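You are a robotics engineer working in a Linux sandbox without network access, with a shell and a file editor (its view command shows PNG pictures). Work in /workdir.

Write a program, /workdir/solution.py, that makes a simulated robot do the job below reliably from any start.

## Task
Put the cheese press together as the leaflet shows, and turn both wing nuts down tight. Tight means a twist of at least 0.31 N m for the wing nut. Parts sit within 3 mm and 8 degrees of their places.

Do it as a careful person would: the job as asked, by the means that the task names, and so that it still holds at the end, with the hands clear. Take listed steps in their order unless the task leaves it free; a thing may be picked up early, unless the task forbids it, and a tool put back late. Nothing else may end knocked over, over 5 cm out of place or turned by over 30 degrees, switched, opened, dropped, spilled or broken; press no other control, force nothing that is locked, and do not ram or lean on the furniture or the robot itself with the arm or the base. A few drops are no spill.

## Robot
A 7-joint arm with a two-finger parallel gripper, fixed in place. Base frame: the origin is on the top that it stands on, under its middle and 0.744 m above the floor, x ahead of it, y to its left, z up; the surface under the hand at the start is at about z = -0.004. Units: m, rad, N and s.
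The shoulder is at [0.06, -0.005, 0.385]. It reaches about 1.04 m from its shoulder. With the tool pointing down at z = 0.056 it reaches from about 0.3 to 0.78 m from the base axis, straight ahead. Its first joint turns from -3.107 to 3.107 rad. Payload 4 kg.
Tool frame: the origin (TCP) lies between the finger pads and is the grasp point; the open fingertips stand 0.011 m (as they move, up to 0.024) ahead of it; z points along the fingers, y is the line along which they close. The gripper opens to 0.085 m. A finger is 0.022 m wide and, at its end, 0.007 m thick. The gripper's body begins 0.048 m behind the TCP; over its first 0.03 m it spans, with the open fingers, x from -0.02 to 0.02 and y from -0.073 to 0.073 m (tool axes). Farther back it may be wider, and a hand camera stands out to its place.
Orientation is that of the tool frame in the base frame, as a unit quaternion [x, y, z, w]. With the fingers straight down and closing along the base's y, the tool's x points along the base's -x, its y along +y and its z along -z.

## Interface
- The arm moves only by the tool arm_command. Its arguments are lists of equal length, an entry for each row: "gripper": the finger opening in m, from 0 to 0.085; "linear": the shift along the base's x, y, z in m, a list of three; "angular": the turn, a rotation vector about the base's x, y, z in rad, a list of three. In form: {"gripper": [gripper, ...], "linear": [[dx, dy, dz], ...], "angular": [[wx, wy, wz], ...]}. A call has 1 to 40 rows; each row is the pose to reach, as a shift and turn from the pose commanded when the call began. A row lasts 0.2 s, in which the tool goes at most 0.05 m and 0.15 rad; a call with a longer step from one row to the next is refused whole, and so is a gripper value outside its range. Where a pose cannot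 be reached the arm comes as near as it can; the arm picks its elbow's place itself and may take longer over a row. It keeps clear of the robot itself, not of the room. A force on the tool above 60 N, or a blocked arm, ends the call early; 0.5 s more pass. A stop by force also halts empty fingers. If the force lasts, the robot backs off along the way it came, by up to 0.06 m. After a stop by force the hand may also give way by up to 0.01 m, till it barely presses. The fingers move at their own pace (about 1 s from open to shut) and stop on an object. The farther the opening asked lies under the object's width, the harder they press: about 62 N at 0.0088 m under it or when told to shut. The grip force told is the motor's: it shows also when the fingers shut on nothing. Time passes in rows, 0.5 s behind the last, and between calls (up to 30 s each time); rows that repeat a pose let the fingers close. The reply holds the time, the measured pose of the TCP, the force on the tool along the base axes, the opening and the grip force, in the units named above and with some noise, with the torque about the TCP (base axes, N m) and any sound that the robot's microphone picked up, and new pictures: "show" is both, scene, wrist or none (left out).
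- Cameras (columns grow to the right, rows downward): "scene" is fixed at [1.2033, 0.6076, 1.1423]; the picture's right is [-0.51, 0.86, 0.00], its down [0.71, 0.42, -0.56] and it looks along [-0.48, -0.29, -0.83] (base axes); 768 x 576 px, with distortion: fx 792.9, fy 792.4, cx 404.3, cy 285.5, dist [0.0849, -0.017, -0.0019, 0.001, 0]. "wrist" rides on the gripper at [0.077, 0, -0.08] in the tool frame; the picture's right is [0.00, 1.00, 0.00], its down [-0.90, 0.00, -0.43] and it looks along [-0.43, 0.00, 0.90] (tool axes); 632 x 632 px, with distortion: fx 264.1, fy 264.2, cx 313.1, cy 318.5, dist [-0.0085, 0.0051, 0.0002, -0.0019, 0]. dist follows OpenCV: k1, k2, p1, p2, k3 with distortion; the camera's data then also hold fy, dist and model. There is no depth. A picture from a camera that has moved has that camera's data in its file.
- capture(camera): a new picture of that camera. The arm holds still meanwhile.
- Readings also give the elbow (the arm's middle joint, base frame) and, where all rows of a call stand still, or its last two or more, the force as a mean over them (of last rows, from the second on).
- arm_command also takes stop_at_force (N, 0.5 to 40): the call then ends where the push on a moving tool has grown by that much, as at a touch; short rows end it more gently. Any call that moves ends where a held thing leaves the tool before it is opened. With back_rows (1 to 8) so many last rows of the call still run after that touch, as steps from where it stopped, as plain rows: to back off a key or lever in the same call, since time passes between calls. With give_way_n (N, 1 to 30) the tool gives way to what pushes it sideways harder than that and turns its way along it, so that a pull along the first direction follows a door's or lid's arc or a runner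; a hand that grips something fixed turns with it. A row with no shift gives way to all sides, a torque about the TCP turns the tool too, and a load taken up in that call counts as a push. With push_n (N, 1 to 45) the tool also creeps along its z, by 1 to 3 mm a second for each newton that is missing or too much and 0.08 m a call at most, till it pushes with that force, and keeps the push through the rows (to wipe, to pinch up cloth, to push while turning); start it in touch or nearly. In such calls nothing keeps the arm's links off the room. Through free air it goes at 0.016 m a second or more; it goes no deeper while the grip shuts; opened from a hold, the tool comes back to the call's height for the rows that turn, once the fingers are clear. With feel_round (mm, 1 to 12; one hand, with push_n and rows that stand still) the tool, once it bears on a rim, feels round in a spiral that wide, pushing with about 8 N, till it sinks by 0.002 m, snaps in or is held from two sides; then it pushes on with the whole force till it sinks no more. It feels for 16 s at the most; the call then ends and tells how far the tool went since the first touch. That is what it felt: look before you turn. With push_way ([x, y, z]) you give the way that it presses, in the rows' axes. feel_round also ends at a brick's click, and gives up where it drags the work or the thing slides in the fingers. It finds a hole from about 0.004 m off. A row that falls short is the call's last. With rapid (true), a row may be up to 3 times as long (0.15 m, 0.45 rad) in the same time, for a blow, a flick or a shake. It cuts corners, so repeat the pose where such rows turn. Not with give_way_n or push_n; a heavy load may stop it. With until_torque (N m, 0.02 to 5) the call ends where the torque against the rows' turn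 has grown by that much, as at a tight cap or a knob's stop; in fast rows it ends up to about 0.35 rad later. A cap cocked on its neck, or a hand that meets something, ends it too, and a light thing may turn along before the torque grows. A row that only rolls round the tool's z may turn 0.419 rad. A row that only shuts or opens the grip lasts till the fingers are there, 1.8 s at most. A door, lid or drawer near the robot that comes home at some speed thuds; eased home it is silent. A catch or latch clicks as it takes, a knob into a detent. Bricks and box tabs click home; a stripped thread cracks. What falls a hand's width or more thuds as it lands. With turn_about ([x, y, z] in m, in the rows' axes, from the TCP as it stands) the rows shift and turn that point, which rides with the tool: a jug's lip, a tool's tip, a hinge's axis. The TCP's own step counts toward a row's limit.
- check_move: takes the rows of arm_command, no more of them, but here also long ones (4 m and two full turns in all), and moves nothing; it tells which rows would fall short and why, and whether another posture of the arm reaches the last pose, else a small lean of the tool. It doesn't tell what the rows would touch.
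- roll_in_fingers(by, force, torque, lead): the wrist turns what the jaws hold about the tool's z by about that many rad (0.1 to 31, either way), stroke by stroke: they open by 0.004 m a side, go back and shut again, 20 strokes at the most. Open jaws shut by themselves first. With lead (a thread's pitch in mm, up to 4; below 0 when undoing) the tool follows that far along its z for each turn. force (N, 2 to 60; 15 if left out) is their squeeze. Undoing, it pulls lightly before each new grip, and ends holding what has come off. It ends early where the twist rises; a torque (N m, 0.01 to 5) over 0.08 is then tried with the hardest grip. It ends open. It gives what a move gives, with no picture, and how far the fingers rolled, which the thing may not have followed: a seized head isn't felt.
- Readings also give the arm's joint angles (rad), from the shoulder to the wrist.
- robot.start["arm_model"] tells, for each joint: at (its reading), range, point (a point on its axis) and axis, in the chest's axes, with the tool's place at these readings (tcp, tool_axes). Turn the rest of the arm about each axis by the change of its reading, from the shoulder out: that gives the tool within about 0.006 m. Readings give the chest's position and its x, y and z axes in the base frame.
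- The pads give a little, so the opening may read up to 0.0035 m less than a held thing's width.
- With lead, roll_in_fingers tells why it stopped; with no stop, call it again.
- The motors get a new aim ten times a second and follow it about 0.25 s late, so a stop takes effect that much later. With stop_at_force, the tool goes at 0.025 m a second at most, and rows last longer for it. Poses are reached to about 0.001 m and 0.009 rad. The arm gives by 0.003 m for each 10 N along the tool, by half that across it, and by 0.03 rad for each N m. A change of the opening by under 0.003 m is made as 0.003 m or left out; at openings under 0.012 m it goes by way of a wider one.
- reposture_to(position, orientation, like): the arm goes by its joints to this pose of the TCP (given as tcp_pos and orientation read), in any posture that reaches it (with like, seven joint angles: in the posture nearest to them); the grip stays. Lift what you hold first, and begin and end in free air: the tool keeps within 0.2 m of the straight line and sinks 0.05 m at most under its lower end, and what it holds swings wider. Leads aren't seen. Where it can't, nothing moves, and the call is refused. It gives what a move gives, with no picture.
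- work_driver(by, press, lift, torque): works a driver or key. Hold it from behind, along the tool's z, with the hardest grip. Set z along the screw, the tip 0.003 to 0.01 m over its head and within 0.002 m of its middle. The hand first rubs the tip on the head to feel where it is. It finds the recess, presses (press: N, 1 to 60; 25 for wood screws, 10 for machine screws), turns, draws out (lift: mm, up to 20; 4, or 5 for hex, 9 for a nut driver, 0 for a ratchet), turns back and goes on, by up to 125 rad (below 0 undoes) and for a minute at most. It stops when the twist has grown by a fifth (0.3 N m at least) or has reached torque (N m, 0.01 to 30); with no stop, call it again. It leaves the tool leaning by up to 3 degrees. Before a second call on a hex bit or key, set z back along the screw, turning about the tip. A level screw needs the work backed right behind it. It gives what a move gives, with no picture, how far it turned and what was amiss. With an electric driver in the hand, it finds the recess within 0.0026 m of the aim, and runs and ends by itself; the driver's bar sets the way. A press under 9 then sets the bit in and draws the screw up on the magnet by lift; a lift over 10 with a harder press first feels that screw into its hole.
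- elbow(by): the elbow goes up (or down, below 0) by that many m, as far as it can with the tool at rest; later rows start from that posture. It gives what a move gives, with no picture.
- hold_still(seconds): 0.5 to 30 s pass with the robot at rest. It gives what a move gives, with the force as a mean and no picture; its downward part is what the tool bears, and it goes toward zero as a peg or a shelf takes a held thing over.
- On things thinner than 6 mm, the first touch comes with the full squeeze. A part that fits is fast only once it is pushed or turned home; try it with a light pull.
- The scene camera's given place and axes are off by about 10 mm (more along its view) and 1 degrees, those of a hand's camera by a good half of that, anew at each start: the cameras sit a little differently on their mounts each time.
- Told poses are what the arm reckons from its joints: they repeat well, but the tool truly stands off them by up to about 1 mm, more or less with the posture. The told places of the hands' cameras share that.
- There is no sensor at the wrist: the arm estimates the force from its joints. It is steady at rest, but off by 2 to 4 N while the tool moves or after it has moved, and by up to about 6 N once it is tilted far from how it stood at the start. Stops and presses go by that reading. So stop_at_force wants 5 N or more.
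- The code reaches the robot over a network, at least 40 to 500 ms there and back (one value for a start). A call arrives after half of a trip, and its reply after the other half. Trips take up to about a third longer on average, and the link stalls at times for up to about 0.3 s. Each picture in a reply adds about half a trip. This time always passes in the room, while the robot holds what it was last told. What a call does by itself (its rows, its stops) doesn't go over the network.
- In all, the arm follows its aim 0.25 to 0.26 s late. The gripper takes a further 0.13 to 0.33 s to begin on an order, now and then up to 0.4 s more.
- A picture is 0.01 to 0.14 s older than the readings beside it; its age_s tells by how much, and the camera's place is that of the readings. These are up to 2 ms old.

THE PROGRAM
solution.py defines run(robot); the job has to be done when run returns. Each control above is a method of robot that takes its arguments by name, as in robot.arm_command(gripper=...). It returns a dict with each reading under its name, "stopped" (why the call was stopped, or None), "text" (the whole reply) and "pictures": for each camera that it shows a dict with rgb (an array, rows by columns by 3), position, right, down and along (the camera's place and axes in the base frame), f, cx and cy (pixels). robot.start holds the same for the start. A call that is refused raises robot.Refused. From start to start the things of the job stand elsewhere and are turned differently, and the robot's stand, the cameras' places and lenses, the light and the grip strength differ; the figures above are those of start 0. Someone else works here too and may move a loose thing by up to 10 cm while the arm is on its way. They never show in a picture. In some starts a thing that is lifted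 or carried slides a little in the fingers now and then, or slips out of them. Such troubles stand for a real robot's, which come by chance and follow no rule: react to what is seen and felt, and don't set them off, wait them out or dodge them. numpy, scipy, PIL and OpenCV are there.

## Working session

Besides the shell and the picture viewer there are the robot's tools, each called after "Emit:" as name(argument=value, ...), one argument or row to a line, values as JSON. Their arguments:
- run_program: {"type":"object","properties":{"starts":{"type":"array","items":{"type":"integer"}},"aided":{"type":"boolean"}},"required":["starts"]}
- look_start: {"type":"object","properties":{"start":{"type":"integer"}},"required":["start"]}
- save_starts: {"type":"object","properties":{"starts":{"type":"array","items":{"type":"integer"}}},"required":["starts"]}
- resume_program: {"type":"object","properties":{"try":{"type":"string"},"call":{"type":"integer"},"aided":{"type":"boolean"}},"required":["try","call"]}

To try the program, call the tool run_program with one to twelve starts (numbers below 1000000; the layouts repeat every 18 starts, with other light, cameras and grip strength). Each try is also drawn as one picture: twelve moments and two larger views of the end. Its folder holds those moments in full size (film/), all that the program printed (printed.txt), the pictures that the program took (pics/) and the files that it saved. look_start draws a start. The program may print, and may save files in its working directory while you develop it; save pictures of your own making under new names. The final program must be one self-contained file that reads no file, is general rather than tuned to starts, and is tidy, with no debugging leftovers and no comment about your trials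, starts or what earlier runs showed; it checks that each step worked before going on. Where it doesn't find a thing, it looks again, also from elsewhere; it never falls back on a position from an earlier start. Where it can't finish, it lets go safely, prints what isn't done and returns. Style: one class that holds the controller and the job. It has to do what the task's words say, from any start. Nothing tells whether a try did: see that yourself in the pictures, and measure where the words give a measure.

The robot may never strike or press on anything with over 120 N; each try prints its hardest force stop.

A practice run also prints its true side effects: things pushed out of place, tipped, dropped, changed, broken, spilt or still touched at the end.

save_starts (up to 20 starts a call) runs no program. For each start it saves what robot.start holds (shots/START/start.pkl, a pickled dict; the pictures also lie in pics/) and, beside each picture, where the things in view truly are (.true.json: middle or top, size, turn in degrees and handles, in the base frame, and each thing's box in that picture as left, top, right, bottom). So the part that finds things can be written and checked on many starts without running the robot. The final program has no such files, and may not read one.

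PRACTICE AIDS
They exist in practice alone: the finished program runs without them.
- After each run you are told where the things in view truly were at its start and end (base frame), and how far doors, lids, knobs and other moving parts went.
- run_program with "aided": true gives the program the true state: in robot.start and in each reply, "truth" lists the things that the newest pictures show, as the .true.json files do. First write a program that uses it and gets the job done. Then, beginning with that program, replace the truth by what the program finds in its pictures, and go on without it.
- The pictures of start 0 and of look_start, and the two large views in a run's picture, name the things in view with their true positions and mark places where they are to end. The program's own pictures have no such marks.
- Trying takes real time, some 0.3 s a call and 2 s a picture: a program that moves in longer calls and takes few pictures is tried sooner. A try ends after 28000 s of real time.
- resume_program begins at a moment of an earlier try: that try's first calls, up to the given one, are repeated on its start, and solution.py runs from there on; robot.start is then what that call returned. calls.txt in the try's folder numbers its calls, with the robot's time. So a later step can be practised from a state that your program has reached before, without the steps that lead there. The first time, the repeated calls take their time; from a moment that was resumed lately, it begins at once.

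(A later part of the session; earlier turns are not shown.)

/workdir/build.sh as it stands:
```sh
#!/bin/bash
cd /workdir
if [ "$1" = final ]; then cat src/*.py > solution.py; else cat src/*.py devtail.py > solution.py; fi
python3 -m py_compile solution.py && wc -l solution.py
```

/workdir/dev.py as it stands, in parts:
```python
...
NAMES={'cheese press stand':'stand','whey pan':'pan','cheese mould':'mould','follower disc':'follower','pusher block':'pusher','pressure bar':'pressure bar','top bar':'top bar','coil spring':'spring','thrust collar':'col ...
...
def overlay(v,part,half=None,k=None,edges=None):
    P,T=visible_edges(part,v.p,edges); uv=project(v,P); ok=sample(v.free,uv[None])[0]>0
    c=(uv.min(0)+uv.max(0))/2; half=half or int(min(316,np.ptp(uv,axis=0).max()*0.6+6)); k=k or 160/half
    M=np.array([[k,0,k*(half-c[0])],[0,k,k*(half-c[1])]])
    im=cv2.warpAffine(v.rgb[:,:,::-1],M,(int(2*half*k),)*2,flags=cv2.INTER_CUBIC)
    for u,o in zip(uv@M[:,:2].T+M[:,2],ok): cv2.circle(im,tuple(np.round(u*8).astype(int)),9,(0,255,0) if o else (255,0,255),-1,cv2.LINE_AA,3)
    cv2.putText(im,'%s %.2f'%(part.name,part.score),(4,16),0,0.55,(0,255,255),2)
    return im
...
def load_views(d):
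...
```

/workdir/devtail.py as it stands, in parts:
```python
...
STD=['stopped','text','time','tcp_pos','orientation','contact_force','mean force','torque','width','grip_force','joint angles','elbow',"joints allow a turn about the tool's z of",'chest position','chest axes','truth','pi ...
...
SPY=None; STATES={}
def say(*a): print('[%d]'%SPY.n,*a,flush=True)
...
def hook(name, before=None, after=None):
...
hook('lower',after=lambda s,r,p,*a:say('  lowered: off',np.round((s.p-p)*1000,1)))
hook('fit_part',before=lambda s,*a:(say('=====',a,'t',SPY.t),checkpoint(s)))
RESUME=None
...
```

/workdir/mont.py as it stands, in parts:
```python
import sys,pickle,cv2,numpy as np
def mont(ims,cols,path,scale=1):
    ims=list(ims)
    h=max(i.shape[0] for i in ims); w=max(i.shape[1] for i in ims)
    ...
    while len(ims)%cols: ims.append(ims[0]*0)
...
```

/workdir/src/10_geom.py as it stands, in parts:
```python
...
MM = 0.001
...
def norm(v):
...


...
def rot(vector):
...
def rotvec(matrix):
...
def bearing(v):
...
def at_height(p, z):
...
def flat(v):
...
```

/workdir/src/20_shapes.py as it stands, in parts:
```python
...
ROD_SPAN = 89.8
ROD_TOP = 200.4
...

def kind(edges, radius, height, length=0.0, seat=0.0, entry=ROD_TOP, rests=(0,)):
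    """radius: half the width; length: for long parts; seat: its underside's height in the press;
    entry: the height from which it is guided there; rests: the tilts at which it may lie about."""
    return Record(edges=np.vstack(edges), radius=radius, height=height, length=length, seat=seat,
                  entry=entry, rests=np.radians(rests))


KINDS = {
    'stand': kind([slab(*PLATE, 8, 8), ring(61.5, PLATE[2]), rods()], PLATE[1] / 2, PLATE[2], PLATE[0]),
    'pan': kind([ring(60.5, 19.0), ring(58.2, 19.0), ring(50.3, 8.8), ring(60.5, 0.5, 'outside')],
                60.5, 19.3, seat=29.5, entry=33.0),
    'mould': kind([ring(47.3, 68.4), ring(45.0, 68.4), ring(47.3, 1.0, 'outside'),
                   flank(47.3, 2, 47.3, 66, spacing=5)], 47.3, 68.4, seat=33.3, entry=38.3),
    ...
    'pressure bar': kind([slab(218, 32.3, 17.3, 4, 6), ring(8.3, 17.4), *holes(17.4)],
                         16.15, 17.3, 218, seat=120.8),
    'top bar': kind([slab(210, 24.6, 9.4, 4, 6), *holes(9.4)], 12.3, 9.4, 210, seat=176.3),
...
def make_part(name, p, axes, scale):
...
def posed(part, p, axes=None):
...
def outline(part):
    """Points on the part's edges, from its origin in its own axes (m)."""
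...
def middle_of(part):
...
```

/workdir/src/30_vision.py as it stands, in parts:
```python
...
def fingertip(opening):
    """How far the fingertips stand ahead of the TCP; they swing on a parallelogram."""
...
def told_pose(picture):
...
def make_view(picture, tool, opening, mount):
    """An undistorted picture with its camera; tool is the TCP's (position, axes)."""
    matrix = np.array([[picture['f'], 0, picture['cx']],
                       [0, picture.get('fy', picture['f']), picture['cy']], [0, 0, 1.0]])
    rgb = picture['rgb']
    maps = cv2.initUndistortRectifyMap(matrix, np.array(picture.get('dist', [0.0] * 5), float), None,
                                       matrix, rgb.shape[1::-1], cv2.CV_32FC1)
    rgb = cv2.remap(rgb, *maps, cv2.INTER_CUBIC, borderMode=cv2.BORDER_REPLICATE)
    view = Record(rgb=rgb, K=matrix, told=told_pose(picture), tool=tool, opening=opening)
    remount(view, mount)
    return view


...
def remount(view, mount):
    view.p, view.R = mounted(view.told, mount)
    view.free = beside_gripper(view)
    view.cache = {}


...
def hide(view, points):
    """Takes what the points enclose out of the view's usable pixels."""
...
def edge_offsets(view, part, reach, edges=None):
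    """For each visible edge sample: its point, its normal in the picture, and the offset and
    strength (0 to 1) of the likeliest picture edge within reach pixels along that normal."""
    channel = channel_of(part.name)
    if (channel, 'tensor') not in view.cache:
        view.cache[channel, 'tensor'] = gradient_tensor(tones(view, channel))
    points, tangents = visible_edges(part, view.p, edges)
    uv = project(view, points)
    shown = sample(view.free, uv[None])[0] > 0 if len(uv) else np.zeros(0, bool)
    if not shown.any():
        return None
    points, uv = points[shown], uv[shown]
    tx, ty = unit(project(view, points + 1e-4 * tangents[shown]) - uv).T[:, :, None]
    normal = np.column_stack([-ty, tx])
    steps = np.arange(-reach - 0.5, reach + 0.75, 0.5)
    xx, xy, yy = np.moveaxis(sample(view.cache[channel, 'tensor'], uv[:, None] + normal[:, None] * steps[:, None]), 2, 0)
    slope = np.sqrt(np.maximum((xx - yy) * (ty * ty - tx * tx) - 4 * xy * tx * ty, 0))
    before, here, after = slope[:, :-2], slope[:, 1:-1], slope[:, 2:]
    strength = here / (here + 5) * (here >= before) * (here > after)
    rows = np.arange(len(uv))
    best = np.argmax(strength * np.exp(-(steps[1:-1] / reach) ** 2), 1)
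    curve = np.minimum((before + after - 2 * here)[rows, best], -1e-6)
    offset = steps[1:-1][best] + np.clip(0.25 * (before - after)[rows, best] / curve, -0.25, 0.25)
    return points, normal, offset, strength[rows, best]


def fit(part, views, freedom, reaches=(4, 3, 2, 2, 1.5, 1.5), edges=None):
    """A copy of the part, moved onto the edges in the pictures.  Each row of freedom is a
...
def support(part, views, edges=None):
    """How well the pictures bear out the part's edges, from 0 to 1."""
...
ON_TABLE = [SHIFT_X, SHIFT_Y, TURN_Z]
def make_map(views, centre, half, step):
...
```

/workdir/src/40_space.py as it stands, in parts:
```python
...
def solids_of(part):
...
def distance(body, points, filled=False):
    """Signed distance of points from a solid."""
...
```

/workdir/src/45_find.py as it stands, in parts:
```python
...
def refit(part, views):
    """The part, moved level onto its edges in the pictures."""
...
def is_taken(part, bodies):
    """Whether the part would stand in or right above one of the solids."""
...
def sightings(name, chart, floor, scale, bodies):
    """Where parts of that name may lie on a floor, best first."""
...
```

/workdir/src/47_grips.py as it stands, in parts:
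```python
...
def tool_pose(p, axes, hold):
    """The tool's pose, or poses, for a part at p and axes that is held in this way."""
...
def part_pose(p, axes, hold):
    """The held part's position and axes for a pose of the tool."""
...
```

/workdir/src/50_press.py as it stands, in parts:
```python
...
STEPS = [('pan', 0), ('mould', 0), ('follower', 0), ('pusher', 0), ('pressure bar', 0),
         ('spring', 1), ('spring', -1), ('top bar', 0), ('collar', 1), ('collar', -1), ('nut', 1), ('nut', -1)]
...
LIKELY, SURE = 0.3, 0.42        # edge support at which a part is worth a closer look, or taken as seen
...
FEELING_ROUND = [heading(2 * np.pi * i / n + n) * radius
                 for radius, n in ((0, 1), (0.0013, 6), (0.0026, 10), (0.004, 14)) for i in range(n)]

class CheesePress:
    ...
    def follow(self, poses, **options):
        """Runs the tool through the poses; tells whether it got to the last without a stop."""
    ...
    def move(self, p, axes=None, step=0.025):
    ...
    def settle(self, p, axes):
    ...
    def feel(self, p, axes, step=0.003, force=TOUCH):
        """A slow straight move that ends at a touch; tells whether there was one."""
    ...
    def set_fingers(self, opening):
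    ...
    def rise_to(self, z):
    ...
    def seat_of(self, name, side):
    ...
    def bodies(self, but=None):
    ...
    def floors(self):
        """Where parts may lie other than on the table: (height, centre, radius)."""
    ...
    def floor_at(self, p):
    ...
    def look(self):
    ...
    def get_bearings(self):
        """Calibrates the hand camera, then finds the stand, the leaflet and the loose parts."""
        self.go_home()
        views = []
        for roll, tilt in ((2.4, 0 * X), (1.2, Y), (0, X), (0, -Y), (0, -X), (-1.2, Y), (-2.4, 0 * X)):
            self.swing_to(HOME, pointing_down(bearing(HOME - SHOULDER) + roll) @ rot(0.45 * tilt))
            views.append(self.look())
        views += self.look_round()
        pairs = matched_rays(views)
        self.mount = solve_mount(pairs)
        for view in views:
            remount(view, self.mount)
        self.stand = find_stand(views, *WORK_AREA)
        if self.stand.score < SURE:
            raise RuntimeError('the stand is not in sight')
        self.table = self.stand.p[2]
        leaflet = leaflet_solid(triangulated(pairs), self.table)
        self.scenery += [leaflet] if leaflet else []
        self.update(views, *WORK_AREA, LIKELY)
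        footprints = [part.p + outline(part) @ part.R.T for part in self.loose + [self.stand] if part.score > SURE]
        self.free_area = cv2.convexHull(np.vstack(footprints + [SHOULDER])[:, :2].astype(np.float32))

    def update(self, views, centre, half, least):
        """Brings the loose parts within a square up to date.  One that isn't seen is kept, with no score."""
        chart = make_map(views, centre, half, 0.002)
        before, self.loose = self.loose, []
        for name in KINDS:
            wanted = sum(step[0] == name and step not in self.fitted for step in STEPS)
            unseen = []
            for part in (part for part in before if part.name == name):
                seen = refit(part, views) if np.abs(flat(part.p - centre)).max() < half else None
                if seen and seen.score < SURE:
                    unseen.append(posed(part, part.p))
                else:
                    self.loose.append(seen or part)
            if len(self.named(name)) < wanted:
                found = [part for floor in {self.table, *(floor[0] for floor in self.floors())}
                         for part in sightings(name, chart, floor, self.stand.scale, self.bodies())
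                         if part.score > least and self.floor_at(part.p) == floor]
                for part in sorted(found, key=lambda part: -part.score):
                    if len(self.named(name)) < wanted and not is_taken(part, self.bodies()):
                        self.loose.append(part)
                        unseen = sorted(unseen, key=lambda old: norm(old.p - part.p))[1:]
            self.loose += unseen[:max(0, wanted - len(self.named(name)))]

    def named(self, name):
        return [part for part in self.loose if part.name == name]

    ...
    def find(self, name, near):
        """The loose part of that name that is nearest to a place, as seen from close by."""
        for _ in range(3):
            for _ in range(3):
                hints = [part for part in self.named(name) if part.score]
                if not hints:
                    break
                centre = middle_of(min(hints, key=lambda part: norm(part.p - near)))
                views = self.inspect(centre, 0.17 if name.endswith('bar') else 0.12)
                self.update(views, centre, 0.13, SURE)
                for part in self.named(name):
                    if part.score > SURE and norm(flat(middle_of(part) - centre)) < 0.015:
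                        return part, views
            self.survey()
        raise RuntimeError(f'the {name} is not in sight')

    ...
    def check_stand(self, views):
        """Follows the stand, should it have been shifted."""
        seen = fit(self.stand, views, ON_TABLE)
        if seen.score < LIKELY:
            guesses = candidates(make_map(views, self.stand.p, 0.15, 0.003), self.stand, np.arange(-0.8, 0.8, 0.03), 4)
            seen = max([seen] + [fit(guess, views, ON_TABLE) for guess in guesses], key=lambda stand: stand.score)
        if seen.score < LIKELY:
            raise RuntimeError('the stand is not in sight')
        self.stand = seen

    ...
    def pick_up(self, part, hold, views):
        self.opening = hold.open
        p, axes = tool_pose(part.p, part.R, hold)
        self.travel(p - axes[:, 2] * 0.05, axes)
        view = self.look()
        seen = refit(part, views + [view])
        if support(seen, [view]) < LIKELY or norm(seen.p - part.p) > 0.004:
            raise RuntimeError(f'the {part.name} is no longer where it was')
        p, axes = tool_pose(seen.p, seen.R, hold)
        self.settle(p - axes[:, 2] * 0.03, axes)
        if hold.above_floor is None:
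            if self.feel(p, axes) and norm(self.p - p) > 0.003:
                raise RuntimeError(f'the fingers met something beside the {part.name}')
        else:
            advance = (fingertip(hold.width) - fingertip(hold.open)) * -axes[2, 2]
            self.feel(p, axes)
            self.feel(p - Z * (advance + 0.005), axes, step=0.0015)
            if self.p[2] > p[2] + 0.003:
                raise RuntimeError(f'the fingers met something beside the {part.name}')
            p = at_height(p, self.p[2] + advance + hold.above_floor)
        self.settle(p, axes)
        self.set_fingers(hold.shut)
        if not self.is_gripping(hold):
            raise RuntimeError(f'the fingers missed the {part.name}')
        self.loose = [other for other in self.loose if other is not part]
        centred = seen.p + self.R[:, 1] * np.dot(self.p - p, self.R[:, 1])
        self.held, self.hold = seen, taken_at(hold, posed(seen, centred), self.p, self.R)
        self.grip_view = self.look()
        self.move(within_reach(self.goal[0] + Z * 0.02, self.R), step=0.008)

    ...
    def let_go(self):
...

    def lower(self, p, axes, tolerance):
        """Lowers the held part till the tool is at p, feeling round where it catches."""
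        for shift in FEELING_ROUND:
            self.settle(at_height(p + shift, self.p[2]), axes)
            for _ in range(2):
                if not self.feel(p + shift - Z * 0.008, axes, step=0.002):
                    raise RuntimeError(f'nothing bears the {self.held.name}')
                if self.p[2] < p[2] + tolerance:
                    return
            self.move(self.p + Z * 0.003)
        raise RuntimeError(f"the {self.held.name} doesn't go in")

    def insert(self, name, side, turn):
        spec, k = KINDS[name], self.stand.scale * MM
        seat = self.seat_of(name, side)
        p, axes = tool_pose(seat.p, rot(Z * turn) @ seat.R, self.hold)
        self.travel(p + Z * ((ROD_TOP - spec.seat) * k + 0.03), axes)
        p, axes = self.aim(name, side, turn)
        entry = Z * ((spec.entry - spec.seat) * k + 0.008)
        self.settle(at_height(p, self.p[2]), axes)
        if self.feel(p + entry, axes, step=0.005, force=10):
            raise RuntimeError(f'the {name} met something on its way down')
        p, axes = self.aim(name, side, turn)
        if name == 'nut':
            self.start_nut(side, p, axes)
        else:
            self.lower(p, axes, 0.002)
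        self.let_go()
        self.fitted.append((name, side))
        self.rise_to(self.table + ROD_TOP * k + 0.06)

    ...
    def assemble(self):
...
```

```bash
cd /workdir && python3 - <<'E'
s=open('src/50_press.py').read()
old=s[s.index("    def lower(self, p, axes, tolerance):"):s.index("    def insert(self")]
new='''    def find_middle(self, p, axes):
        """The middle of the play that the held part has in what guides it, found by pushing each way."""
        p = at_height(p, self.p[2])
        for shift, turn in [(X, 0), (Y, 0)] + [(0 * X, 0.02)] * self.held.name.endswith('bar'):
            ends = []
            for sign in (1, -1):
                self.follow([(p + sign * 0.0022 * shift, rot(Z * sign * turn) @ axes)] * 2)
                ends.append((np.dot(self.p - p, shift), rotvec(self.R @ axes.T)[2] * bool(turn)))
            along, about = np.mean(ends, 0)
            p, axes = p + along * shift, rot(Z * about) @ axes
        return p, axes

    def lower(self, p, axes):
        """Lowers the held part till the tool is at p's height, feeling round where it catches."""
        spec, k, z = KINDS[self.held.name], self.stand.scale * MM, p[2]
        shifts, shift = iter(FEELING_ROUND), 0
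        for _ in FEELING_ROUND:
            self.settle(at_height(p + shift, self.p[2]), axes)
            for _ in range(2):
                self.feel(at_height(p + shift, z - 0.003), axes, step=0.0025)
                if self.p[2] - z < min(0.55 * (spec.ledge - spec.seat) * k, 0.006):
                    return
            is_guided = self.p[2] - z < (spec.entry - spec.seat) * k - 0.008
            self.move(self.p + Z * 0.003)
            p, axes, shift = (*self.find_middle(p + shift, axes), 0) if is_guided else (p, axes, next(shifts))
        raise RuntimeError(f"the {self.held.name} doesn't go in")

'''
s=s.replace(old,new)
s=s.replace("self.lower(p, axes, 0.002)","self.lower(p, axes)")
s=s.replace("((0, 1), (0.0013, 6), (0.0026, 10), (0.004, 14))","((0.0013, 6), (0.0026, 10), (0.004, 14))")
open('src/50_press.py','w').write(s)
s=open('src/20_shapes.py').read()
s=s.replace('''def kind(edges, radius, height, length=0.0, seat=0.0, entry=ROD_TOP, rests=(0,)):
    """radius: half the width; length: for long parts; seat: its underside's height in the press;
    entry: the height from which it is guided there; rests: the tilts at which it may lie about."""
    return Record(edges=np.vstack(edges), radius=radius, height=height, length=length, seat=seat,
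                  entry=entry, rests=np.radians(rests))''','''def kind(edges, radius, height, length=0.0, seat=0.0, entry=ROD_TOP, ledge=None, rests=(0,)):
    """radius: half the width; length: for long parts; seat: its underside's height in the press;
    entry: the height from which it is guided there; ledge: the lowest at which it can be caught;
    rests: the tilts at which it may lie about."""
    return Record(edges=np.vstack(edges), radius=radius, height=height, length=length, seat=seat,
                  entry=entry, ledge=ledge or entry, rests=np.radians(rests))''')
s=s.replace("16.15, 17.3, 218, seat=120.8)","16.15, 17.3, 218, seat=120.8, ledge=129)")
open('src/20_shapes.py','w').write(s)
d=open('devtail.py').read()
d=d.replace("hook('fit_part'","hook('find_middle',after=lambda s,r,p,a:say('  middle at z %.1f'%(s.p[2]*1000),np.round((r[0]-p)[:2]*1000,2),np.round(rotvec(r[1]@a.T)[2]*1000)))\nhook('fit_part'")
open('devtail.py','w').write(d)
E
cat > devopts.py <<'E'
RESUME=('013_start10',232)
def main(job):
    seat=job.seat_of('pressure bar',0)
    p,axes=tool_pose(seat.p,seat.R,job.hold)
    if np.dot(axes[:,0],job.R[:,0])<0: p,axes=tool_pose(seat.p,rot(Z*np.pi)@seat.R,job.hold)
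    job.lower(p-Y*0.0004,axes)
    job.let_go(); job.fitted.append(('pressure bar',0)); job.rise_to(0.26)
    job.assemble()
E
./build.sh
```

```text
1349 solution.py
```

Emit:
resume_program(
  try="013_start10",
  call=232,
  aided=true,
)

```text
start 10: the program crashed; ended at 768 s after 178 calls; force stops 0; side effects: cheese press nut1 is still touched; picture: runs/015_start10/film.png
truly, at the start (base frame, m): cheese press stand middle [0.397, 0.02, 0.098], turned -175.0 degrees; whey pan middle [0.591, 0.083, 0.007], turned -175.0 degrees; cheese mould middle [0.602, -0.045, 0.031], turned 4.0 degrees; follower disc middle [0.722, -0.025, 0.022], turned -175.0 degrees; pusher block middle [0.7, 0.069, 0.04], turned -94.0 degrees; pressure bar middle [0.818, 0.108, 0.006], turned -83.0 degrees; top bar middle [0.748, -0.129, 0.002], turned 2.0 degrees; coil spring middle [0.529, -0.13, 0.016], turned -27.0 degrees; thrust collar middle [0.765, 0.063, 0.002], turned 66.0 degrees; coil spring middle [0.797, -0.046, 0.016], turned -109.0 degrees; thrust collar middle [0.591, 0.083, 0.005], turned 95.0 degrees; wing nut middle [0.698, -0.087, 0.009], turned 5.0 degrees; wing nut middle [0.71, 0.146, 0.004], turned 120.0 degrees; cheese press leaflet middle [0.407, -0.28, 0.126], turned -174.0 degrees
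truly, at the end (base frame, m): cheese press stand middle [0.397, 0.02, 0.098], turned -175.0 degrees; whey pan middle [0.397, 0.02, 0.036], turned -169.0 degrees; cheese mould middle [0.397, 0.019, 0.065], turned -6.0 degrees; follower disc middle [0.397, 0.019, 0.059], turned -169.0 degrees; pusher block middle [0.397, 0.019, 0.085], turned -134.0 degrees; pressure bar middle [0.397, 0.019, 0.126], turned -175.0 degrees; top bar middle [0.397, 0.02, 0.177], turned 6.0 degrees; coil spring middle [0.486, 0.028, 0.154], turned 8.0 degrees; thrust collar middle [0.307, 0.011, 0.186], turned 71.0 degrees; coil spring middle [0.307, 0.011, 0.154], turned 152.0 degrees; thrust collar middle [0.487, 0.028, 0.186], turned 56.0 degrees; wing nut middle [0.698, -0.087, 0.009], turned 5.0 degrees; wing nut middle [0.487, 0.028, 0.216], turned 64.0 degrees; cheese press leaflet middle [0.407, -0.28, 0.126], turned -174.0 degrees
 25.5]
[345]   held w 22.0 (22.6) hold [ 0.4  0.  26.8] q [ 0.1   1.39  0.07  0.53 -0.08  1.23 -0.06]
[347]   aim [307.4  10.5 210.5] stand [396.3  18.9] 5.43 deg sc 0.35 q [ 0.04  0.1   0.01  2.33 -0.    0.7   0.08]
[350]   aim [307.9  10.5 210.5] stand [396.8  19. ] 5.49 deg sc 0.38 q [ 0.05  0.16  0.01  2.37 -0.    0.61  0.07]
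[352]   lowered: off [-0.3  0.  -2.2]
[354] ===== ('nut', 1) t 651.4
[359] found nut [710.8 145.5   5.7] yaw 120 tilt 119 sc 0.62 (err [ 0.8 -0.5  1.7] tilt 119)
[359]   pick direct False lean -0 skew -0 yaw 30 p [-0.  15.6  8.3]
[369]   held w 44.0 (43.9) hold [-0.  16.4  8.3] q [ 0.22  1.26 -0.02  0.84  0.03  1.03  0.28]
[369]   set down nut [740.8  53.8   5.7] yaw -113 tilt 119 sc 0.00
[378] found nut [740.3  54.    5.7] yaw -112 tilt 119 sc 0.56 (err [0.3 0.  1.7] tilt 119)
[378]   pick direct True lean 65 skew -0 yaw -22 p [-0.  18.9 19.9]
[387]   held w 44.0 (43.9) hold [ 0.  17.9 21. ] q [ 0.93  1.56  0.81  1.74 -0.68 -0.5  -0.76]
[387]   set down nut [599.   72.5  11.4] yaw -23 tilt 14 sc 0.00
[397] found nut [599.2  71.9  11.4] yaw -20 tilt 14 sc 0.44 (err [ 1.2 -0.1  2.4] tilt 0)
[397]   pick direct True lean 0 skew -0 yaw 70 p [-0.   2.5 27. ]
[405]   held w 44.0 (43.9) hold [-0.   2.2 27. ] q [-0.02  1.03 -0.26  1.49  0.36  0.67  0.82]
[407]   aim [484.6  28.7 219.1] stand [397.4  19. ] 5.64 deg sc 0.32 q [-0.34  0.44 -0.68  2.    0.68  0.71  1.95]
[410] end t 767.4 real 336
Traceback (most recent call last):
  File "solution.py", line 1346, in run
    try: main(job)
         ~~~~^^^^^
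  File "<string>", line 8, in main
  File "solution.py", line 1271, in assemble
    self.fit_part(name, side)
    ~~~~~~~~~~~~~^^^^^^^^^^^^
  File "solution.py", line 1315, in g
    r=f(self,*a,**k)
  File "solution.py", line 1226, in fit_part
    self.insert(name, side, turn)
    ~~~~~~~~~~~^^^^^^^^^^^^^^^^^^
  File "solution.py", line 1206, in insert
    p, axes = self.aim(name, side, turn)
              ~~~~~~~~^^^^^^^^^^^^^^^^^^
  File "solution.py", line 1315, in g
    r=f(self,*a,**k)
  File "solution.py", line 1165, in aim
    self.check_stand([view])
    ~~~~~~~~~~~~~~~~^^^^^^^^
  File "solution.py", line 1043, in check_stand
    raise RuntimeError('the stand is not in sight')
RuntimeError: the stand is not in sight
```

```bash
cd /workdir && python3 - <<'E'
s=open('src/30_vision.py').read()
s=s.replace("view = Record(rgb=rgb, K=matrix, told=told_pose(picture), tool=tool, opening=opening)","view = Record(rgb=rgb, K=matrix, told=told_pose(picture), tool=tool, opening=opening)")
s=s.replace("    view.cache = {}\n","    view.cache, view.screens = {}, []\n")
s=s.replace("""    if not shown.any():
        return None
    points, uv""","""    for body in view.screens:
        shown[shown] = distance(body, np.linspace(points[shown], view.p, 60)[1:]).min(0) > 0.001
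    if not shown.any():
        return None
    points, uv""")
open('src/30_vision.py','w').write(s)
E
cat > s5.py <<'E'
from dev import *
def seat_of(st,name,side):
    k=st.scale*MM; return make_part(name,st.p+st.R@[side*ROD_SPAN*k,0,KINDS[name].seat*k],st.R,st.scale)
for d in sys.argv[1:]:
  V=load_views(d)
  for n,v in V.items():
    i=v.info
    if not i.held: continue
    b=posed(i.held,*part_pose(*v.tool,i.hold)); ax=v.tool[1]
    pad=v.tool[0]+ax[:,2]*(fingertip(v.opening)-0.006)
    fr=[np.r_[ax[:,0],0,0,0,0],np.r_[ax[:,2],0,0,0,0],np.r_[np.cross(ax[:,1],b.p-pad),ax[:,1],0]]
    f=fit(b,[v],fr,(4,3,3,2,2,2,1.5,1.5,1.5,1.5))
    f2=fit(b,[v],fr[:2],(4,3,3,2,2,2,1.5,1.5,1.5,1.5))
    out='%d %-12s d %s th %.1f sc %.2f->%.2f | %s'%(n,b.name,np.round((f.p-b.p)@ax*1000,1),np.degrees(rotvec(f.R@b.R.T)@ax[:,1]),support(b,[v]),f.score,np.round((f2.p-b.p)@ax*1000,1)[::2])
    if i.who=='aim':
        hide(v,b.p+outline(b)@b.R.T); v.screens=[x for s in i.fitted for x in solids_of(seat_of(i.stand,*s))]
        t=time.time(); st=fit(i.stand,[v],ON_TABLE); out+=' stand %s %.2f sc %.2f n %d t %.2f'%(np.round(st.p[:2]*1000,1),np.degrees(bearing(st.R[:,0])),st.score,len(edge_offsets(v,st,2)[0]),time.time()-t)
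    print(out)
E
python3 s5.py 011_start10 013_start10 015_start10; grep -E "middle|lowered" runs/015_start10/printed.txt
```

```text
52 collar       d [-0.4 -0.   0.1] th -1.9 sc 0.52->0.53 | [ 1.  -1.3]
78 pan          d [0.3 0.  1. ] th 0.3 sc 0.38->0.58 | [0.2 0.9]
81 pan          d [-0.3  0.   0.6] th -1.3 sc 0.41->0.50 | [0.1 1.6] stand [397.   19.5] 5.37 sc 0.66 n 178 t 0.00
88 pan          d [-0.1  0.   1.4] th -0.8 sc 0.35->0.56 | [0.1 2.2] stand [396.6  19.9] 5.31 sc 0.64 n 73 t 0.00
112 mould        d [-0.1  0.   1. ] th -0.0 sc 0.38->0.65 | [-0.1  1. ]
115 mould        d [-0.3  0.   1. ] th -0.0 sc 0.34->0.64 | [-0.3  1. ] stand [396.5  19.9] 5.31 sc 0.57 n 162 t 0.01
119 mould        d [-0.3  0.   1.3] th 0.0 sc 0.30->0.61 | [-0.4  1.3] stand [396.1  19.7] 5.54 sc 0.59 n 100 t 0.01
143 follower     d [-0.1  0.  -0.1] th -0.2 sc 0.63->0.63 | [-0.  0.]
146 follower     d [-0.2 -0.   0.3] th 0.0 sc 0.50->0.50 | [-0.2  0.3] stand [396.5  19.5] 5.62 sc 0.60 n 175 t 0.02
153 follower     d [-0.1 -0.   0.1] th -0.2 sc 0.55->0.56 | [-0.   0.1] stand [396.7  19.8] 5.55 sc 0.57 n 136 t 0.01
178 pusher       d [-0.1  0.   0.7] th 0.7 sc 0.56->0.60 | [-0.3  0.2]
181 pusher       d [0.4 0.  0.9] th 0.6 sc 0.48->0.61 | [0.3 0.3] stand [396.5  19.2] 5.68 sc 0.58 n 190 t 0.03
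188 pusher       d [0.  0.  0.7] th 0.7 sc 0.60->0.63 | [0. 0.] stand [396.4  20.4] 5.36 sc 0.61 n 121 t 0.02
14 pressure bar d [-0.5  0.  -0.3] th 0.4 sc 0.35->0.42 | [-0.5 -0.4]
33 pressure bar d [-0.1  0.   0. ] th -0.6 sc 0.61->0.63 | [-0.   0.2]
36 pressure bar d [-0.1 -0.   0.4] th -1.1 sc 0.48->0.63 | [-0.2  1. ] stand [396.9  19. ] 5.63 sc 0.66 n 57 t 0.02
39 pressure bar d [-0.2  0.   0.6] th -0.7 sc 0.45->0.54 | [-0.2  0.9] stand [396.7  18.9] 5.61 sc 0.68 n 57 t 0.02
157 spring       d [-0.7  0.   0.3] th -1.2 sc 0.55->0.57 | [-0.9  1. ]
160 spring       d [-1.  -0.   0.5] th -1.8 sc 0.50->0.54 | [-1.6  1.9] stand [396.9  18.9] 5.67 sc 0.59 n 142 t 0.06
163 spring       d [-1.3  0.   1. ] th -2.3 sc 0.35->0.57 | [-2.2  2.9] stand [397.2  18.9] 5.82 sc 0.58 n 111 t 0.05
181 spring       d [ 0.5 -0.  -0.5] th 1.9 sc 0.59->0.79 | [ 1.5 -2.6]
184 spring       d [-1.2  0.   0.3] th -0.9 sc 0.43->0.79 | [-1.8  1.5] stand [396.5  19.3] 5.69 sc 0.63 n 165 t 0.08
187 spring       d [-1.2  0.   1. ] th -0.8 sc 0.67->0.77 | [-1.6  1.8] stand [395.8  19.4] 5.55 sc 0.64 n 139 t 0.07
251 spring       d [-1.   0.   0.8] th -2.2 sc 0.41->0.60 | [-1.7  2.5]
254 spring       d [-0.7 -0.   0.6] th -1.8 sc 0.42->0.57 | [-1.3  2. ] stand [396.8  19.1] 5.64 sc 0.58 n 140 t 0.06
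257 spring       d [-0.4  0.   0.5] th -1.7 sc 0.41->0.56 | [-1.   1.9] stand [396.9  19. ] 5.74 sc 0.57 n 109 t 0.05
272 spring       d [ 1.1 -0.  -0.4] th 2.1 sc 0.57->0.80 | [ 2.2 -2.6]
276 spring       d [-0.9 -0.   1.8] th -0.2 sc 0.52->0.79 | [-1.1  2.1] stand [396.3  19.3] 5.66 sc 0.62 n 170 t 0.08
279 spring       d [-0.3  0.   0.6] th -0.3 sc 0.60->0.70 | [-0.5  1.1] stand [395.8  19.9] 5.49 sc 0.67 n 134 t 0.07
296 top bar      d [0.5 0.  0.2] th 0.3 sc 0.66->0.83 | [ 0.5 -0.1]
299 top bar      d [ 0.1 -0.  -0.5] th -0.1 sc 0.55->0.60 | [ 0.1 -0.4] stand [396.4  19. ] 5.65 sc 0.68 n 66 t 0.03
302 top bar      d [ 0.1 -0.  -1.1] th -1.2 sc 0.59->0.61 | [0.1 0.3] stand [396.8  19.2] 5.66 sc 0.69 n 64 t 0.03
319 collar       d [-0.8 -0.   1.2] th -3.1 sc 0.53->0.63 | [0.4 0.2]
322 collar       d [-1.2 -0.   1.3] th -2.9 sc 0.62->0.63 | [-0.3  0.4] stand [396.7  19. ] 5.66 sc 0.59 n 115 t 0.06
325 collar       d [-1.  -0.   1.8] th -2.4 sc 0.47->0.56 | [-0.2  1. ] stand [396.6  18.7] 5.80 sc 0.56 n 84 t 0.05
344 collar       d [-0.3 -0.   0.2] th -2.4 sc 0.52->0.54 | [ 0.6 -0.8]
347 collar       d [-0.4 -0.   0.3] th -1.6 sc 0.64->0.64 | [ 0.2 -0.3] stand [396.4  19.1] 5.48 sc 0.61 n 109 t 0.07
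350 collar       d [-0.6 -0.   0.7] th -2.0 sc 0.55->0.57 | [ 0.2 -0.2] stand [396.9  19.1] 5.54 sc 0.68 n 78 t 0.06
368 nut          d [ 1.7 -0.  -2.4] th -3.8 sc 0.42->0.44 | [ 0.7 -1.1]
386 nut          d [-5.1 -0.   6.7] th -3.0 sc 0.39->0.59 | [-3.8  5.3]
404 nut          d [-0.6 -0.   0.3] th -1.6 sc 0.47->0.48 | [-0.7  0.8]
407 nut          d [-0.  -0.  -0.4] th -3.8 sc 0.46->0.48 | [ 0.4 -0.3] stand [397.5  18.8] 5.67 sc 0.70 n 55 t 0.06
410 nut          d [-1.7  0.   1.2] th -5.3 sc 0.43->0.47 | [-0.3  0.2] stand [397.9  18.9] 5.55 sc 0.75 n 32 t 0.04
[236]   lowered: off [0.4 0.3 2.6]
[259]   lowered: off [ 0.3 -0.1 -2.9]
[281]   lowered: off [-0.   0.4 -2.6]
[305]   lowered: off [-0.   0.5 -2.3]
[327]   lowered: off [-0.2 -0.2 -1.4]
[352]   lowered: off [-0.3  0.  -2.2]
```

```bash
cd /workdir && cat > s6.py <<'E'
from dev import *
V=load_views(sys.argv[1]); ims=[]
for n in map(int,sys.argv[3:]):
    v=V[n]; i=v.info
    if i.held: b=posed(i.held,*part_pose(*v.tool,i.hold))
    else: b=min([p for p in i.loose if p.name==sys.argv[2]],key=lambda p:norm(p.p-v.tool[0]))
    b.score=support(b,[v]); ims.append(overlay(v,b))
    print(n,i.who,middle_of(b),[(o['centre'],o['yaw'],o['tilt']) for o in i.truth if NAMES[o['name']]==b.name])
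ims=[cv2.resize(x,(320,320)) for x in ims]
while len(ims)%4: ims.append(ims[0]*0)
cv2.imwrite('v/a1.png',np.vstack([np.hstack(ims[i:i+4]) for i in range(0,len(ims),4)]))
E
ls runs/015_start10/v03[6-9]* runs/015_start10/v04*; grep -E '^(37[89]|38|39[0-3])' runs/015_start10/dev_calls.txt | cut -c1-190
```

```text
runs/015_start10/v0361.png
runs/015_start10/v0368.png
runs/015_start10/v0376.png
runs/015_start10/v0378.png
runs/015_start10/v0380.png
runs/015_start10/v0386.png
runs/015_start10/v0395.png
runs/015_start10/v0397.png
runs/015_start10/v0399.png
runs/015_start10/v0404.png
runs/015_start10/v0407.png
runs/015_start10/v0410.png
379 arm_command 18 {} t 709.8 [0.6835, 0.0774, 0.0391] F [-2.7, -2.6, 8.1] T [0.83, 0.63, 0.26] w 0.0544 0.0 q [ 1.03  1.55  0.79  1.84 -0.72 -0.53 -0.79]  
381 arm_command 1 {} t 710.9 [0.6991, 0.0706, 0.0308] F [-2.4, 0.5, 7.1] T [0.54, 0.58, -0.12] w 0.0544 0.2 q [ 1.    1.57  0.8   1.79 -0.72 -0.52 -0.78]  
382 arm_command 11 {'stop_at_force': 7} t 713.8 [0.7241, 0.0602, 0.0175] F [-3.4, 1.0, 7.9] T [0.56, 0.81, 0.02] w 0.0544 0.0 q [ 0.94  1.6   0.81  1.7  -0.71 -0.5  -0.76]  
383 arm_command 4 {'stop_at_force': 7} t 715.2 [0.7246, 0.0607, 0.0154] F [-5.9, 0.9, 12.6] T [0.46, 0.69, 0.01] w 0.0544 0.8 q [ 0.94  1.61  0.81  1.7  -0.72 -0.49 -0.76]  
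384 arm_command 1 {} t 716.0 [0.7242, 0.0605, 0.0162] F [-2.7, -0.4, 7.5] T [0.57, 0.7, 0.11] w 0.0544 0.0 q [ 0.94  1.61  0.81  1.7  -0.72 -0.49 -0.76]  
385 arm_command 3 {} t 718.1 [0.7243, 0.0606, 0.0166] F [-2.21, -0.31, 7.53] T [0.55, 0.68, 0.11] w 0.044 62.1 q [ 0.94  1.61  0.81  1.7  -0.72 -0.49 -0.76]  
387 arm_command 3 {} t 719.6 [0.724, 0.0602, 0.036] F [-1.8, -0.9, 5.6] T [0.7, 0.56, -0.21] w 0.044 62.5 q [ 0.93  1.56  0.81  1.74 -0.68 -0.5  -0.76]  
388 arm_command 30 {} t 726.2 [0.6194, 0.0842, 0.0945] F [2.1, 2.1, 1.3] T [-0.17, 0.11, -0.45] w 0.044 62.2 q [ 0.39  1.1  -0.01  1.21  0.53  1.11  0.44]  
389 arm_command 7 {} t 728.3 [0.6045, 0.0866, 0.0548] F [1.2, 2.9, 1.6] T [-0.2, -0.02, -0.32] w 0.044 62.2 q [ 0.4   1.38 -0.02  0.77  0.48  1.54  0.62]  
390 arm_command 21 {'stop_at_force': 7} t 732.6 [0.6049, 0.0863, 0.0253] F [-0.3, 1.2, 2.0] T [-0.06, -0.13, -0.07] w 0.044 61.5 q [ 0.4   1.44 -0.01  0.73  0.48  1.52  0.61] stopped in row 
391 arm_command 3 {} t 734.2 [0.6049, 0.0862, 0.0253] F [-0.17, 1.03, 1.57] T [-0.04, -0.15, -0.07] w 0.0544 0.0 q [ 0.4   1.44 -0.01  0.73  0.48  1.52  0.61]  
392 arm_command 3 {} t 735.5 [0.6043, 0.0869, 0.0843] F [1.6, 0.4, 1.2] T [0.2, 0.25, -0.35] w 0.0544 0.0 q [ 0.4   1.33 -0.01  0.8   0.48  1.56  0.63]  
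393 arm_command 2 {} t 736.5 [0.6048, 0.0866, 0.0849] F [-0.45, 0.17, 0.35] T [0.2, 0.09, -0.24] w 0.0544 0.1 q [ 0.4   1.33 -0.01  0.79  0.48  1.57  0.63]  
```

```bash
cd /workdir && python3 s6.py 015_start10 nut 361 368 378 380 386 397 404 410
```

```text
361 pick_up [0.7108 0.1455 0.0057] [([0.698, -0.087, 0.009], 5.0, 0), ([0.71, 0.146, 0.004], 120.0, 119)]
368 pick_up [0.7105 0.1456 0.0057] [([0.698, -0.087, 0.009], 5.0, 0), ([0.71, 0.146, 0.004], 121.0, 119)]
378 inspect [0.7408 0.0538 0.0057] [([0.698, -0.087, 0.009], 5.0, 0), ([0.74, 0.054, 0.004], -112.0, 119)]
380 pick_up [0.7403 0.054  0.0057] [([0.698, -0.087, 0.009], 5.0, 0), ([0.74, 0.054, 0.004], -112.0, 119)]
386 pick_up [0.7401 0.0542 0.0057] [([0.698, -0.087, 0.009], 5.0, 0), ([0.741, 0.055, 0.004], -112.0, 118)]
397 inspect [0.599  0.0725 0.0114] [([0.698, -0.087, 0.009], 5.0, 0), ([0.598, 0.072, 0.009], -22.0, 0)]
404 pick_up [0.5987 0.072  0.0114] [([0.698, -0.087, 0.009], 5.0, 0), ([0.598, 0.072, 0.009], -22.0, 0)]
410 aim [0.4865 0.0278 0.2177] [([0.698, -0.087, 0.009], 5.0, 0), ([0.487, 0.028, 0.216], 64.0, 13)]
```

View /workdir/v/a1.png

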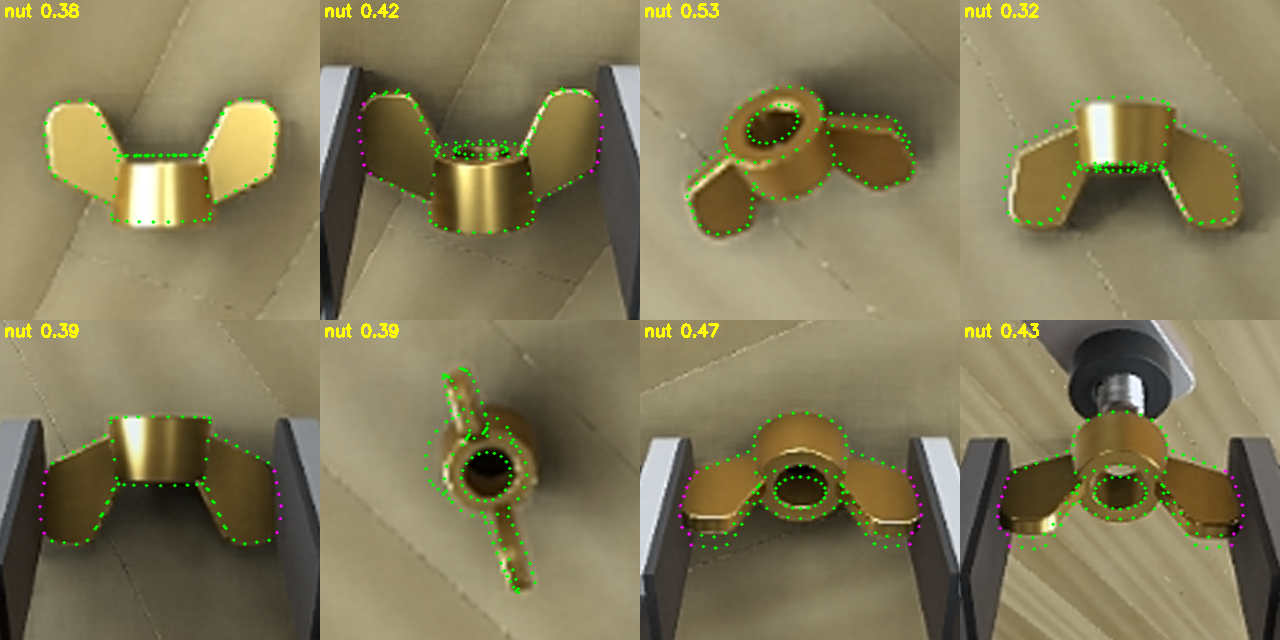

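```bash
cd /workdir && python3 - <<'E'
s=open('src/50_press.py').read()
old=s[s.index("    def update(self, views"):s.index("    def named(self")]
new='''    def update(self, views, centre, half, least, focus=None):
        """Brings the loose parts within a square up to date.  One that isn't seen is kept, with no score."""
        chart = make_map(views, centre, half, 0.002)
        within = [part for part in self.loose if np.abs(flat(part.p - centre)).max() < half or not part.score]
        self.loose = [part for part in self.loose if all(part is not other for other in within)]
        for name in KINDS:
            wanted = sum(step[0] == name and step not in self.fitted for step in STEPS)
            unseen = [part for part in within if part.name == name]
            found = [refit(part, views) for part in unseen]
            if name == focus or len(self.named(name)) + sum(part.score > SURE for part in found) < wanted:
                found += [part for floor in {self.table, *(floor[0] for floor in self.floors())}
                          for part in sightings(name, chart, floor, self.stand.scale, self.bodies())
                          if self.floor_at(part.p) == floor]
            for part in sorted(found, key=lambda part: -part.score):
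                if part.score > least and len(self.named(name)) < wanted and not is_taken(part, self.bodies()):
                    self.loose.append(part)
                    unseen = sorted(unseen, key=lambda old: norm(old.p - part.p))[1:]
            self.loose += [posed(part, part.p) for part in unseen[:max(0, wanted - len(self.named(name)))]]

'''
s=s.replace(old,new)
s=s.replace("self.update(views, centre, 0.13, SURE)","self.update(views, centre, 0.13, SURE, name)")
s=s.replace('''        seen = fit(self.stand, views, ON_TABLE)
        if seen.score < LIKELY:
            guesses''','''        for view in views:
            view.screens = [body for step in self.fitted for body in solids_of(self.seat_of(*step))]
        seen = fit(self.stand, views, ON_TABLE)
        if seen.score < SURE:
            guesses''')
s=s.replace('''        seen = refit(part, views + [view])
        if support(seen, [view]) < LIKELY or norm(seen.p - part.p) > 0.004:
            raise RuntimeError(f'the {part.name} is no longer where it was')
''','''        seen = refit(part, [view])
        if seen.score < LIKELY or norm(seen.p - part.p) > 0.005:
            raise RuntimeError(f'the {part.name} is no longer where it was')
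        seen = refit(part, views + [view])
''')
open('src/50_press.py','w').write(s)
E
cat > devopts.py <<'E'
RESUME=('015_start10',395)
def main(job):
    job.assemble()
E
./build.sh
```

```text
1350 solution.py
```

Emit:
resume_program(
  try="015_start10",
  call=395,
  aided=true,
)

```text
start 10: the program ran to its end; ended at 772 s after 19 calls; force stops 0; side effects: cheese press nut1 is still touched; picture: runs/016_start10/film.png
truly, at the start (base frame, m): cheese press stand middle [0.397, 0.02, 0.098], turned -175.0 degrees; whey pan middle [0.591, 0.083, 0.007], turned -175.0 degrees; cheese mould middle [0.602, -0.045, 0.031], turned 4.0 degrees; follower disc middle [0.722, -0.025, 0.022], turned -175.0 degrees; pusher block middle [0.7, 0.069, 0.04], turned -94.0 degrees; pressure bar middle [0.818, 0.108, 0.006], turned -83.0 degrees; top bar middle [0.748, -0.129, 0.002], turned 2.0 degrees; coil spring middle [0.529, -0.13, 0.016], turned -27.0 degrees; thrust collar middle [0.765, 0.063, 0.002], turned 66.0 degrees; coil spring middle [0.797, -0.046, 0.016], turned -109.0 degrees; thrust collar middle [0.591, 0.083, 0.005], turned 95.0 degrees; wing nut middle [0.698, -0.087, 0.009], turned 5.0 degrees; wing nut middle [0.71, 0.146, 0.004], turned 120.0 degrees; cheese press leaflet middle [0.407, -0.28, 0.126], turned -174.0 degrees
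truly, at the end (base frame, m): cheese press stand middle [0.397, 0.02, 0.098], turned -175.0 degrees; whey pan middle [0.397, 0.02, 0.036], turned -169.0 degrees; cheese mould middle [0.397, 0.019, 0.065], turned -6.0 degrees; follower disc middle [0.397, 0.019, 0.059], turned -169.0 degrees; pusher block middle [0.397, 0.019, 0.085], turned -134.0 degrees; pressure bar middle [0.397, 0.019, 0.126], turned -175.0 degrees; top bar middle [0.397, 0.02, 0.177], turned 6.0 degrees; coil spring middle [0.486, 0.028, 0.154], turned 8.0 degrees; thrust collar middle [0.307, 0.011, 0.186], turned 71.0 degrees; coil spring middle [0.307, 0.011, 0.154], turned 152.0 degrees; thrust collar middle [0.487, 0.028, 0.186], turned 56.0 degrees; wing nut middle [0.698, -0.087, 0.009], turned 5.0 degrees; wing nut middle [0.487, 0.028, 0.217], turned 65.0 degrees; cheese press leaflet middle [0.407, -0.28, 0.126], turned -174.0 degrees
[395] ===== ('nut', 1) t 0
[399] found nut [598.8  71.7   9.7] yaw 159 tilt 0 sc 0.52 (err [ 0.8 -0.3  0.7] tilt 0)
[399]   pick direct True lean 0 skew 0 yaw 69 p [ 0.   0.  26.8]
[408]   held w 44.0 (43.9) hold [-0.  -0.1 27.3] q [-0.01  1.03 -0.25  1.49  0.35  0.67  0.8 ]
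[411]   aim [487.   27.5 219.5] stand [397.9  18.7] 5.63 deg sc 0.66 q [-0.47  0.59 -0.79  1.78  0.49  0.98  2.19]
[414]   aim [487.2  26.6 219.5] stand [398.1  18. ] 5.47 deg sc 0.76 q [-0.44  0.62 -0.76  1.81  0.53  0.92  2.16]
[414] halted
[414] end t 772.0 real 29
```

```bash
cd /workdir && cat > devopts.py <<'E'
RESUME=('016_start10',414)
def main(job):
    p=np.array([0.4864,0.0276,0.2195]); axes=job.goal[1]
    def show(t,pic=False):
        r=job.reply; x=''
        if pic:
            job.look(); x=[(NAMES[o['name']][:3],o['centre'],o['yaw'],o['tilt']) for o in SPY.truth if o['name'] in('wing nut','top bar') and o['centre'][2]>0.1]
        say(t,np.round((job.p-p)*1000,1),'F',r.get('mean force',r['contact_force']),'T',r['torque'],'w',r['width'],'j7',job.joints[6],(r['stopped'] or '')[:60],{k:v for k,v in r.items() if k not in STD and not k.startswith('stopped')},x)
    def turn(by,step=0.35,**k):
        n=int(np.ceil(abs(by)/step)); q,a=job.goal
        return job.follow([(q,rot(Z*by*(i+1)/n)@a) for i in range(n)],**k)
    job.settle(at_height(p,job.p[2]),axes); show('above')
    job.feel(p-Z*0.003,axes,step=0.001,force=5); show('touch',True)
    for i in range(4):
        turn(-1.2,push_n=4); show('turn',i%2)
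    job.follow([(job.goal[0]+Z*0.003,job.goal[1])]*3); show('pull',True)
    job.follow([(job.goal[0]-Z*0.002,job.goal[1])]*3); show('back')
    job.let_go(); show('open',True)
E
./build.sh
```

```text
1350 solution.py
```

Emit:
resume_program(
  try="016_start10",
  call=414,
  aided=true,
)

```text
start 10: the program ran to its end; ended at 791 s after 14 calls; force stops 0; side effects: none; picture: runs/017_start10/film.png
truly, at the start (base frame, m): cheese press stand middle [0.397, 0.02, 0.098], turned -175.0 degrees; whey pan middle [0.591, 0.083, 0.007], turned -175.0 degrees; cheese mould middle [0.602, -0.045, 0.031], turned 4.0 degrees; follower disc middle [0.722, -0.025, 0.022], turned -175.0 degrees; pusher block middle [0.7, 0.069, 0.04], turned -94.0 degrees; pressure bar middle [0.818, 0.108, 0.006], turned -83.0 degrees; top bar middle [0.748, -0.129, 0.002], turned 2.0 degrees; coil spring middle [0.529, -0.13, 0.016], turned -27.0 degrees; thrust collar middle [0.765, 0.063, 0.002], turned 66.0 degrees; coil spring middle [0.797, -0.046, 0.016], turned -109.0 degrees; thrust collar middle [0.591, 0.083, 0.005], turned 95.0 degrees; wing nut middle [0.698, -0.087, 0.009], turned 5.0 degrees; wing nut middle [0.71, 0.146, 0.004], turned 120.0 degrees; cheese press leaflet middle [0.407, -0.28, 0.126], turned -174.0 degrees
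truly, at the end (base frame, m): cheese press stand middle [0.397, 0.02, 0.098], turned -175.0 degrees; whey pan middle [0.397, 0.02, 0.036], turned -169.0 degrees; cheese mould middle [0.397, 0.019, 0.065], turned -6.0 degrees; follower disc middle [0.397, 0.019, 0.059], turned -169.0 degrees; pusher block middle [0.397, 0.019, 0.085], turned -134.0 degrees; pressure bar middle [0.397, 0.019, 0.126], turned -175.0 degrees; top bar middle [0.397, 0.02, 0.177], turned 6.0 degrees; coil spring middle [0.486, 0.028, 0.154], turned 8.0 degrees; thrust collar middle [0.308, 0.011, 0.186], turned 71.0 degrees; coil spring middle [0.307, 0.011, 0.154], turned 152.0 degrees; thrust collar middle [0.487, 0.028, 0.186], turned 56.0 degrees; wing nut middle [0.698, -0.087, 0.009], turned 5.0 degrees; wing nut middle [0.486, 0.028, 0.206], turned 150.0 degrees; cheese press leaflet middle [0.407, -0.28, 0.126], turned -174.0 degrees
[415] above [ 0.  -0.5 14.5] F [-0.2, 1.5, 0.3] T [-0.07, -0.03, -0.07] w 0.044 j7 2.161  {} 
[417] touch [0.  0.1 4.6] F [-0.9, 1.1, 2.5] T [-0.1, -0.16, 0.0] w 0.044 j7 2.147 stopped in row 11: the force on the tool changed by as much  {} [('top', [0.397, 0.02, 0.177], 6.0, 0), ('nut', [0.486, 0.028, 0.208], 65.0, 0)]
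[418] turn [-0.1  0.2  4.3] F [0.3, 1.1, 1.4] T [0.0, -0.01, 0.05] w 0.044 j7 1.173  {} 
[420] turn [-0.2  0.3  3.7] F [-0.7, 1.0, 4.3] T [0.01, 0.01, -0.05] w 0.044 j7 0.197  {} [('top', [0.397, 0.02, 0.177], 6.0, 0), ('nut', [0.486, 0.028, 0.207], -73.0, 0)]
[421] turn [-0.3  0.4  3.2] F [-1.5, 0.2, 4.4] T [0.04, -0.16, -0.08] w 0.044 j7 -0.792  {} 
[423] turn [-0.7  0.5  2.8] F [0.3, 0.9, 2.5] T [-0.1, -0.07, -0.12] w 0.044 j7 -1.787  {} [('top', [0.397, 0.02, 0.177], 6.0, 0), ('nut', [0.486, 0.028, 0.206], 150.0, 0)]
[425] pull [-0.7  0.5  2.8] F [2.26, 1.07, -5.59] T [-0.09, -0.07, -0.11] w 0.044 j7 -1.787  {} [('top', [0.397, 0.02, 0.177], 6.0, 0), ('nut', [0.486, 0.028, 0.206], 150.0, 0)]
[426] back [-0.7  0.5  2.8] F [0.2, 0.89, -2.04] T [-0.1, -0.04, -0.08] w 0.044 j7 -1.787  {} 
[428] open [0.2 0.2 3.2] F [-0.68, 0.89, 1.21] T [-0.04, -0.32, -0.15] w 0.054 j7 -1.787  {} [('top', [0.397, 0.02, 0.177], 6.0, 0), ('nut', [0.486, 0.028, 0.206], 150.0, 0)]
[428] end t 790.9 real 44
```

```bash
cd /workdir && python3 - <<'E'
s=open('devopts.py').read()
s+='''    turn(0.5,0.4)
    turn(np.pi-0.5,0.4)
    for i in range(24):
        job.set_fingers(job.hold.shut)
        ok=turn(-np.pi,0.3,push_n=3,until_torque=0.25); show('stroke %d'%i,i%4==3 or not ok)
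        if not ok: break
        job.set_fingers(job.hold.open); turn(np.pi,0.4)
    job.follow([job.goal]*3); show('rest',True)
'''
open('devopts.py','w').write(s)
E
./build.sh
```

```text
1350 solution.py
```

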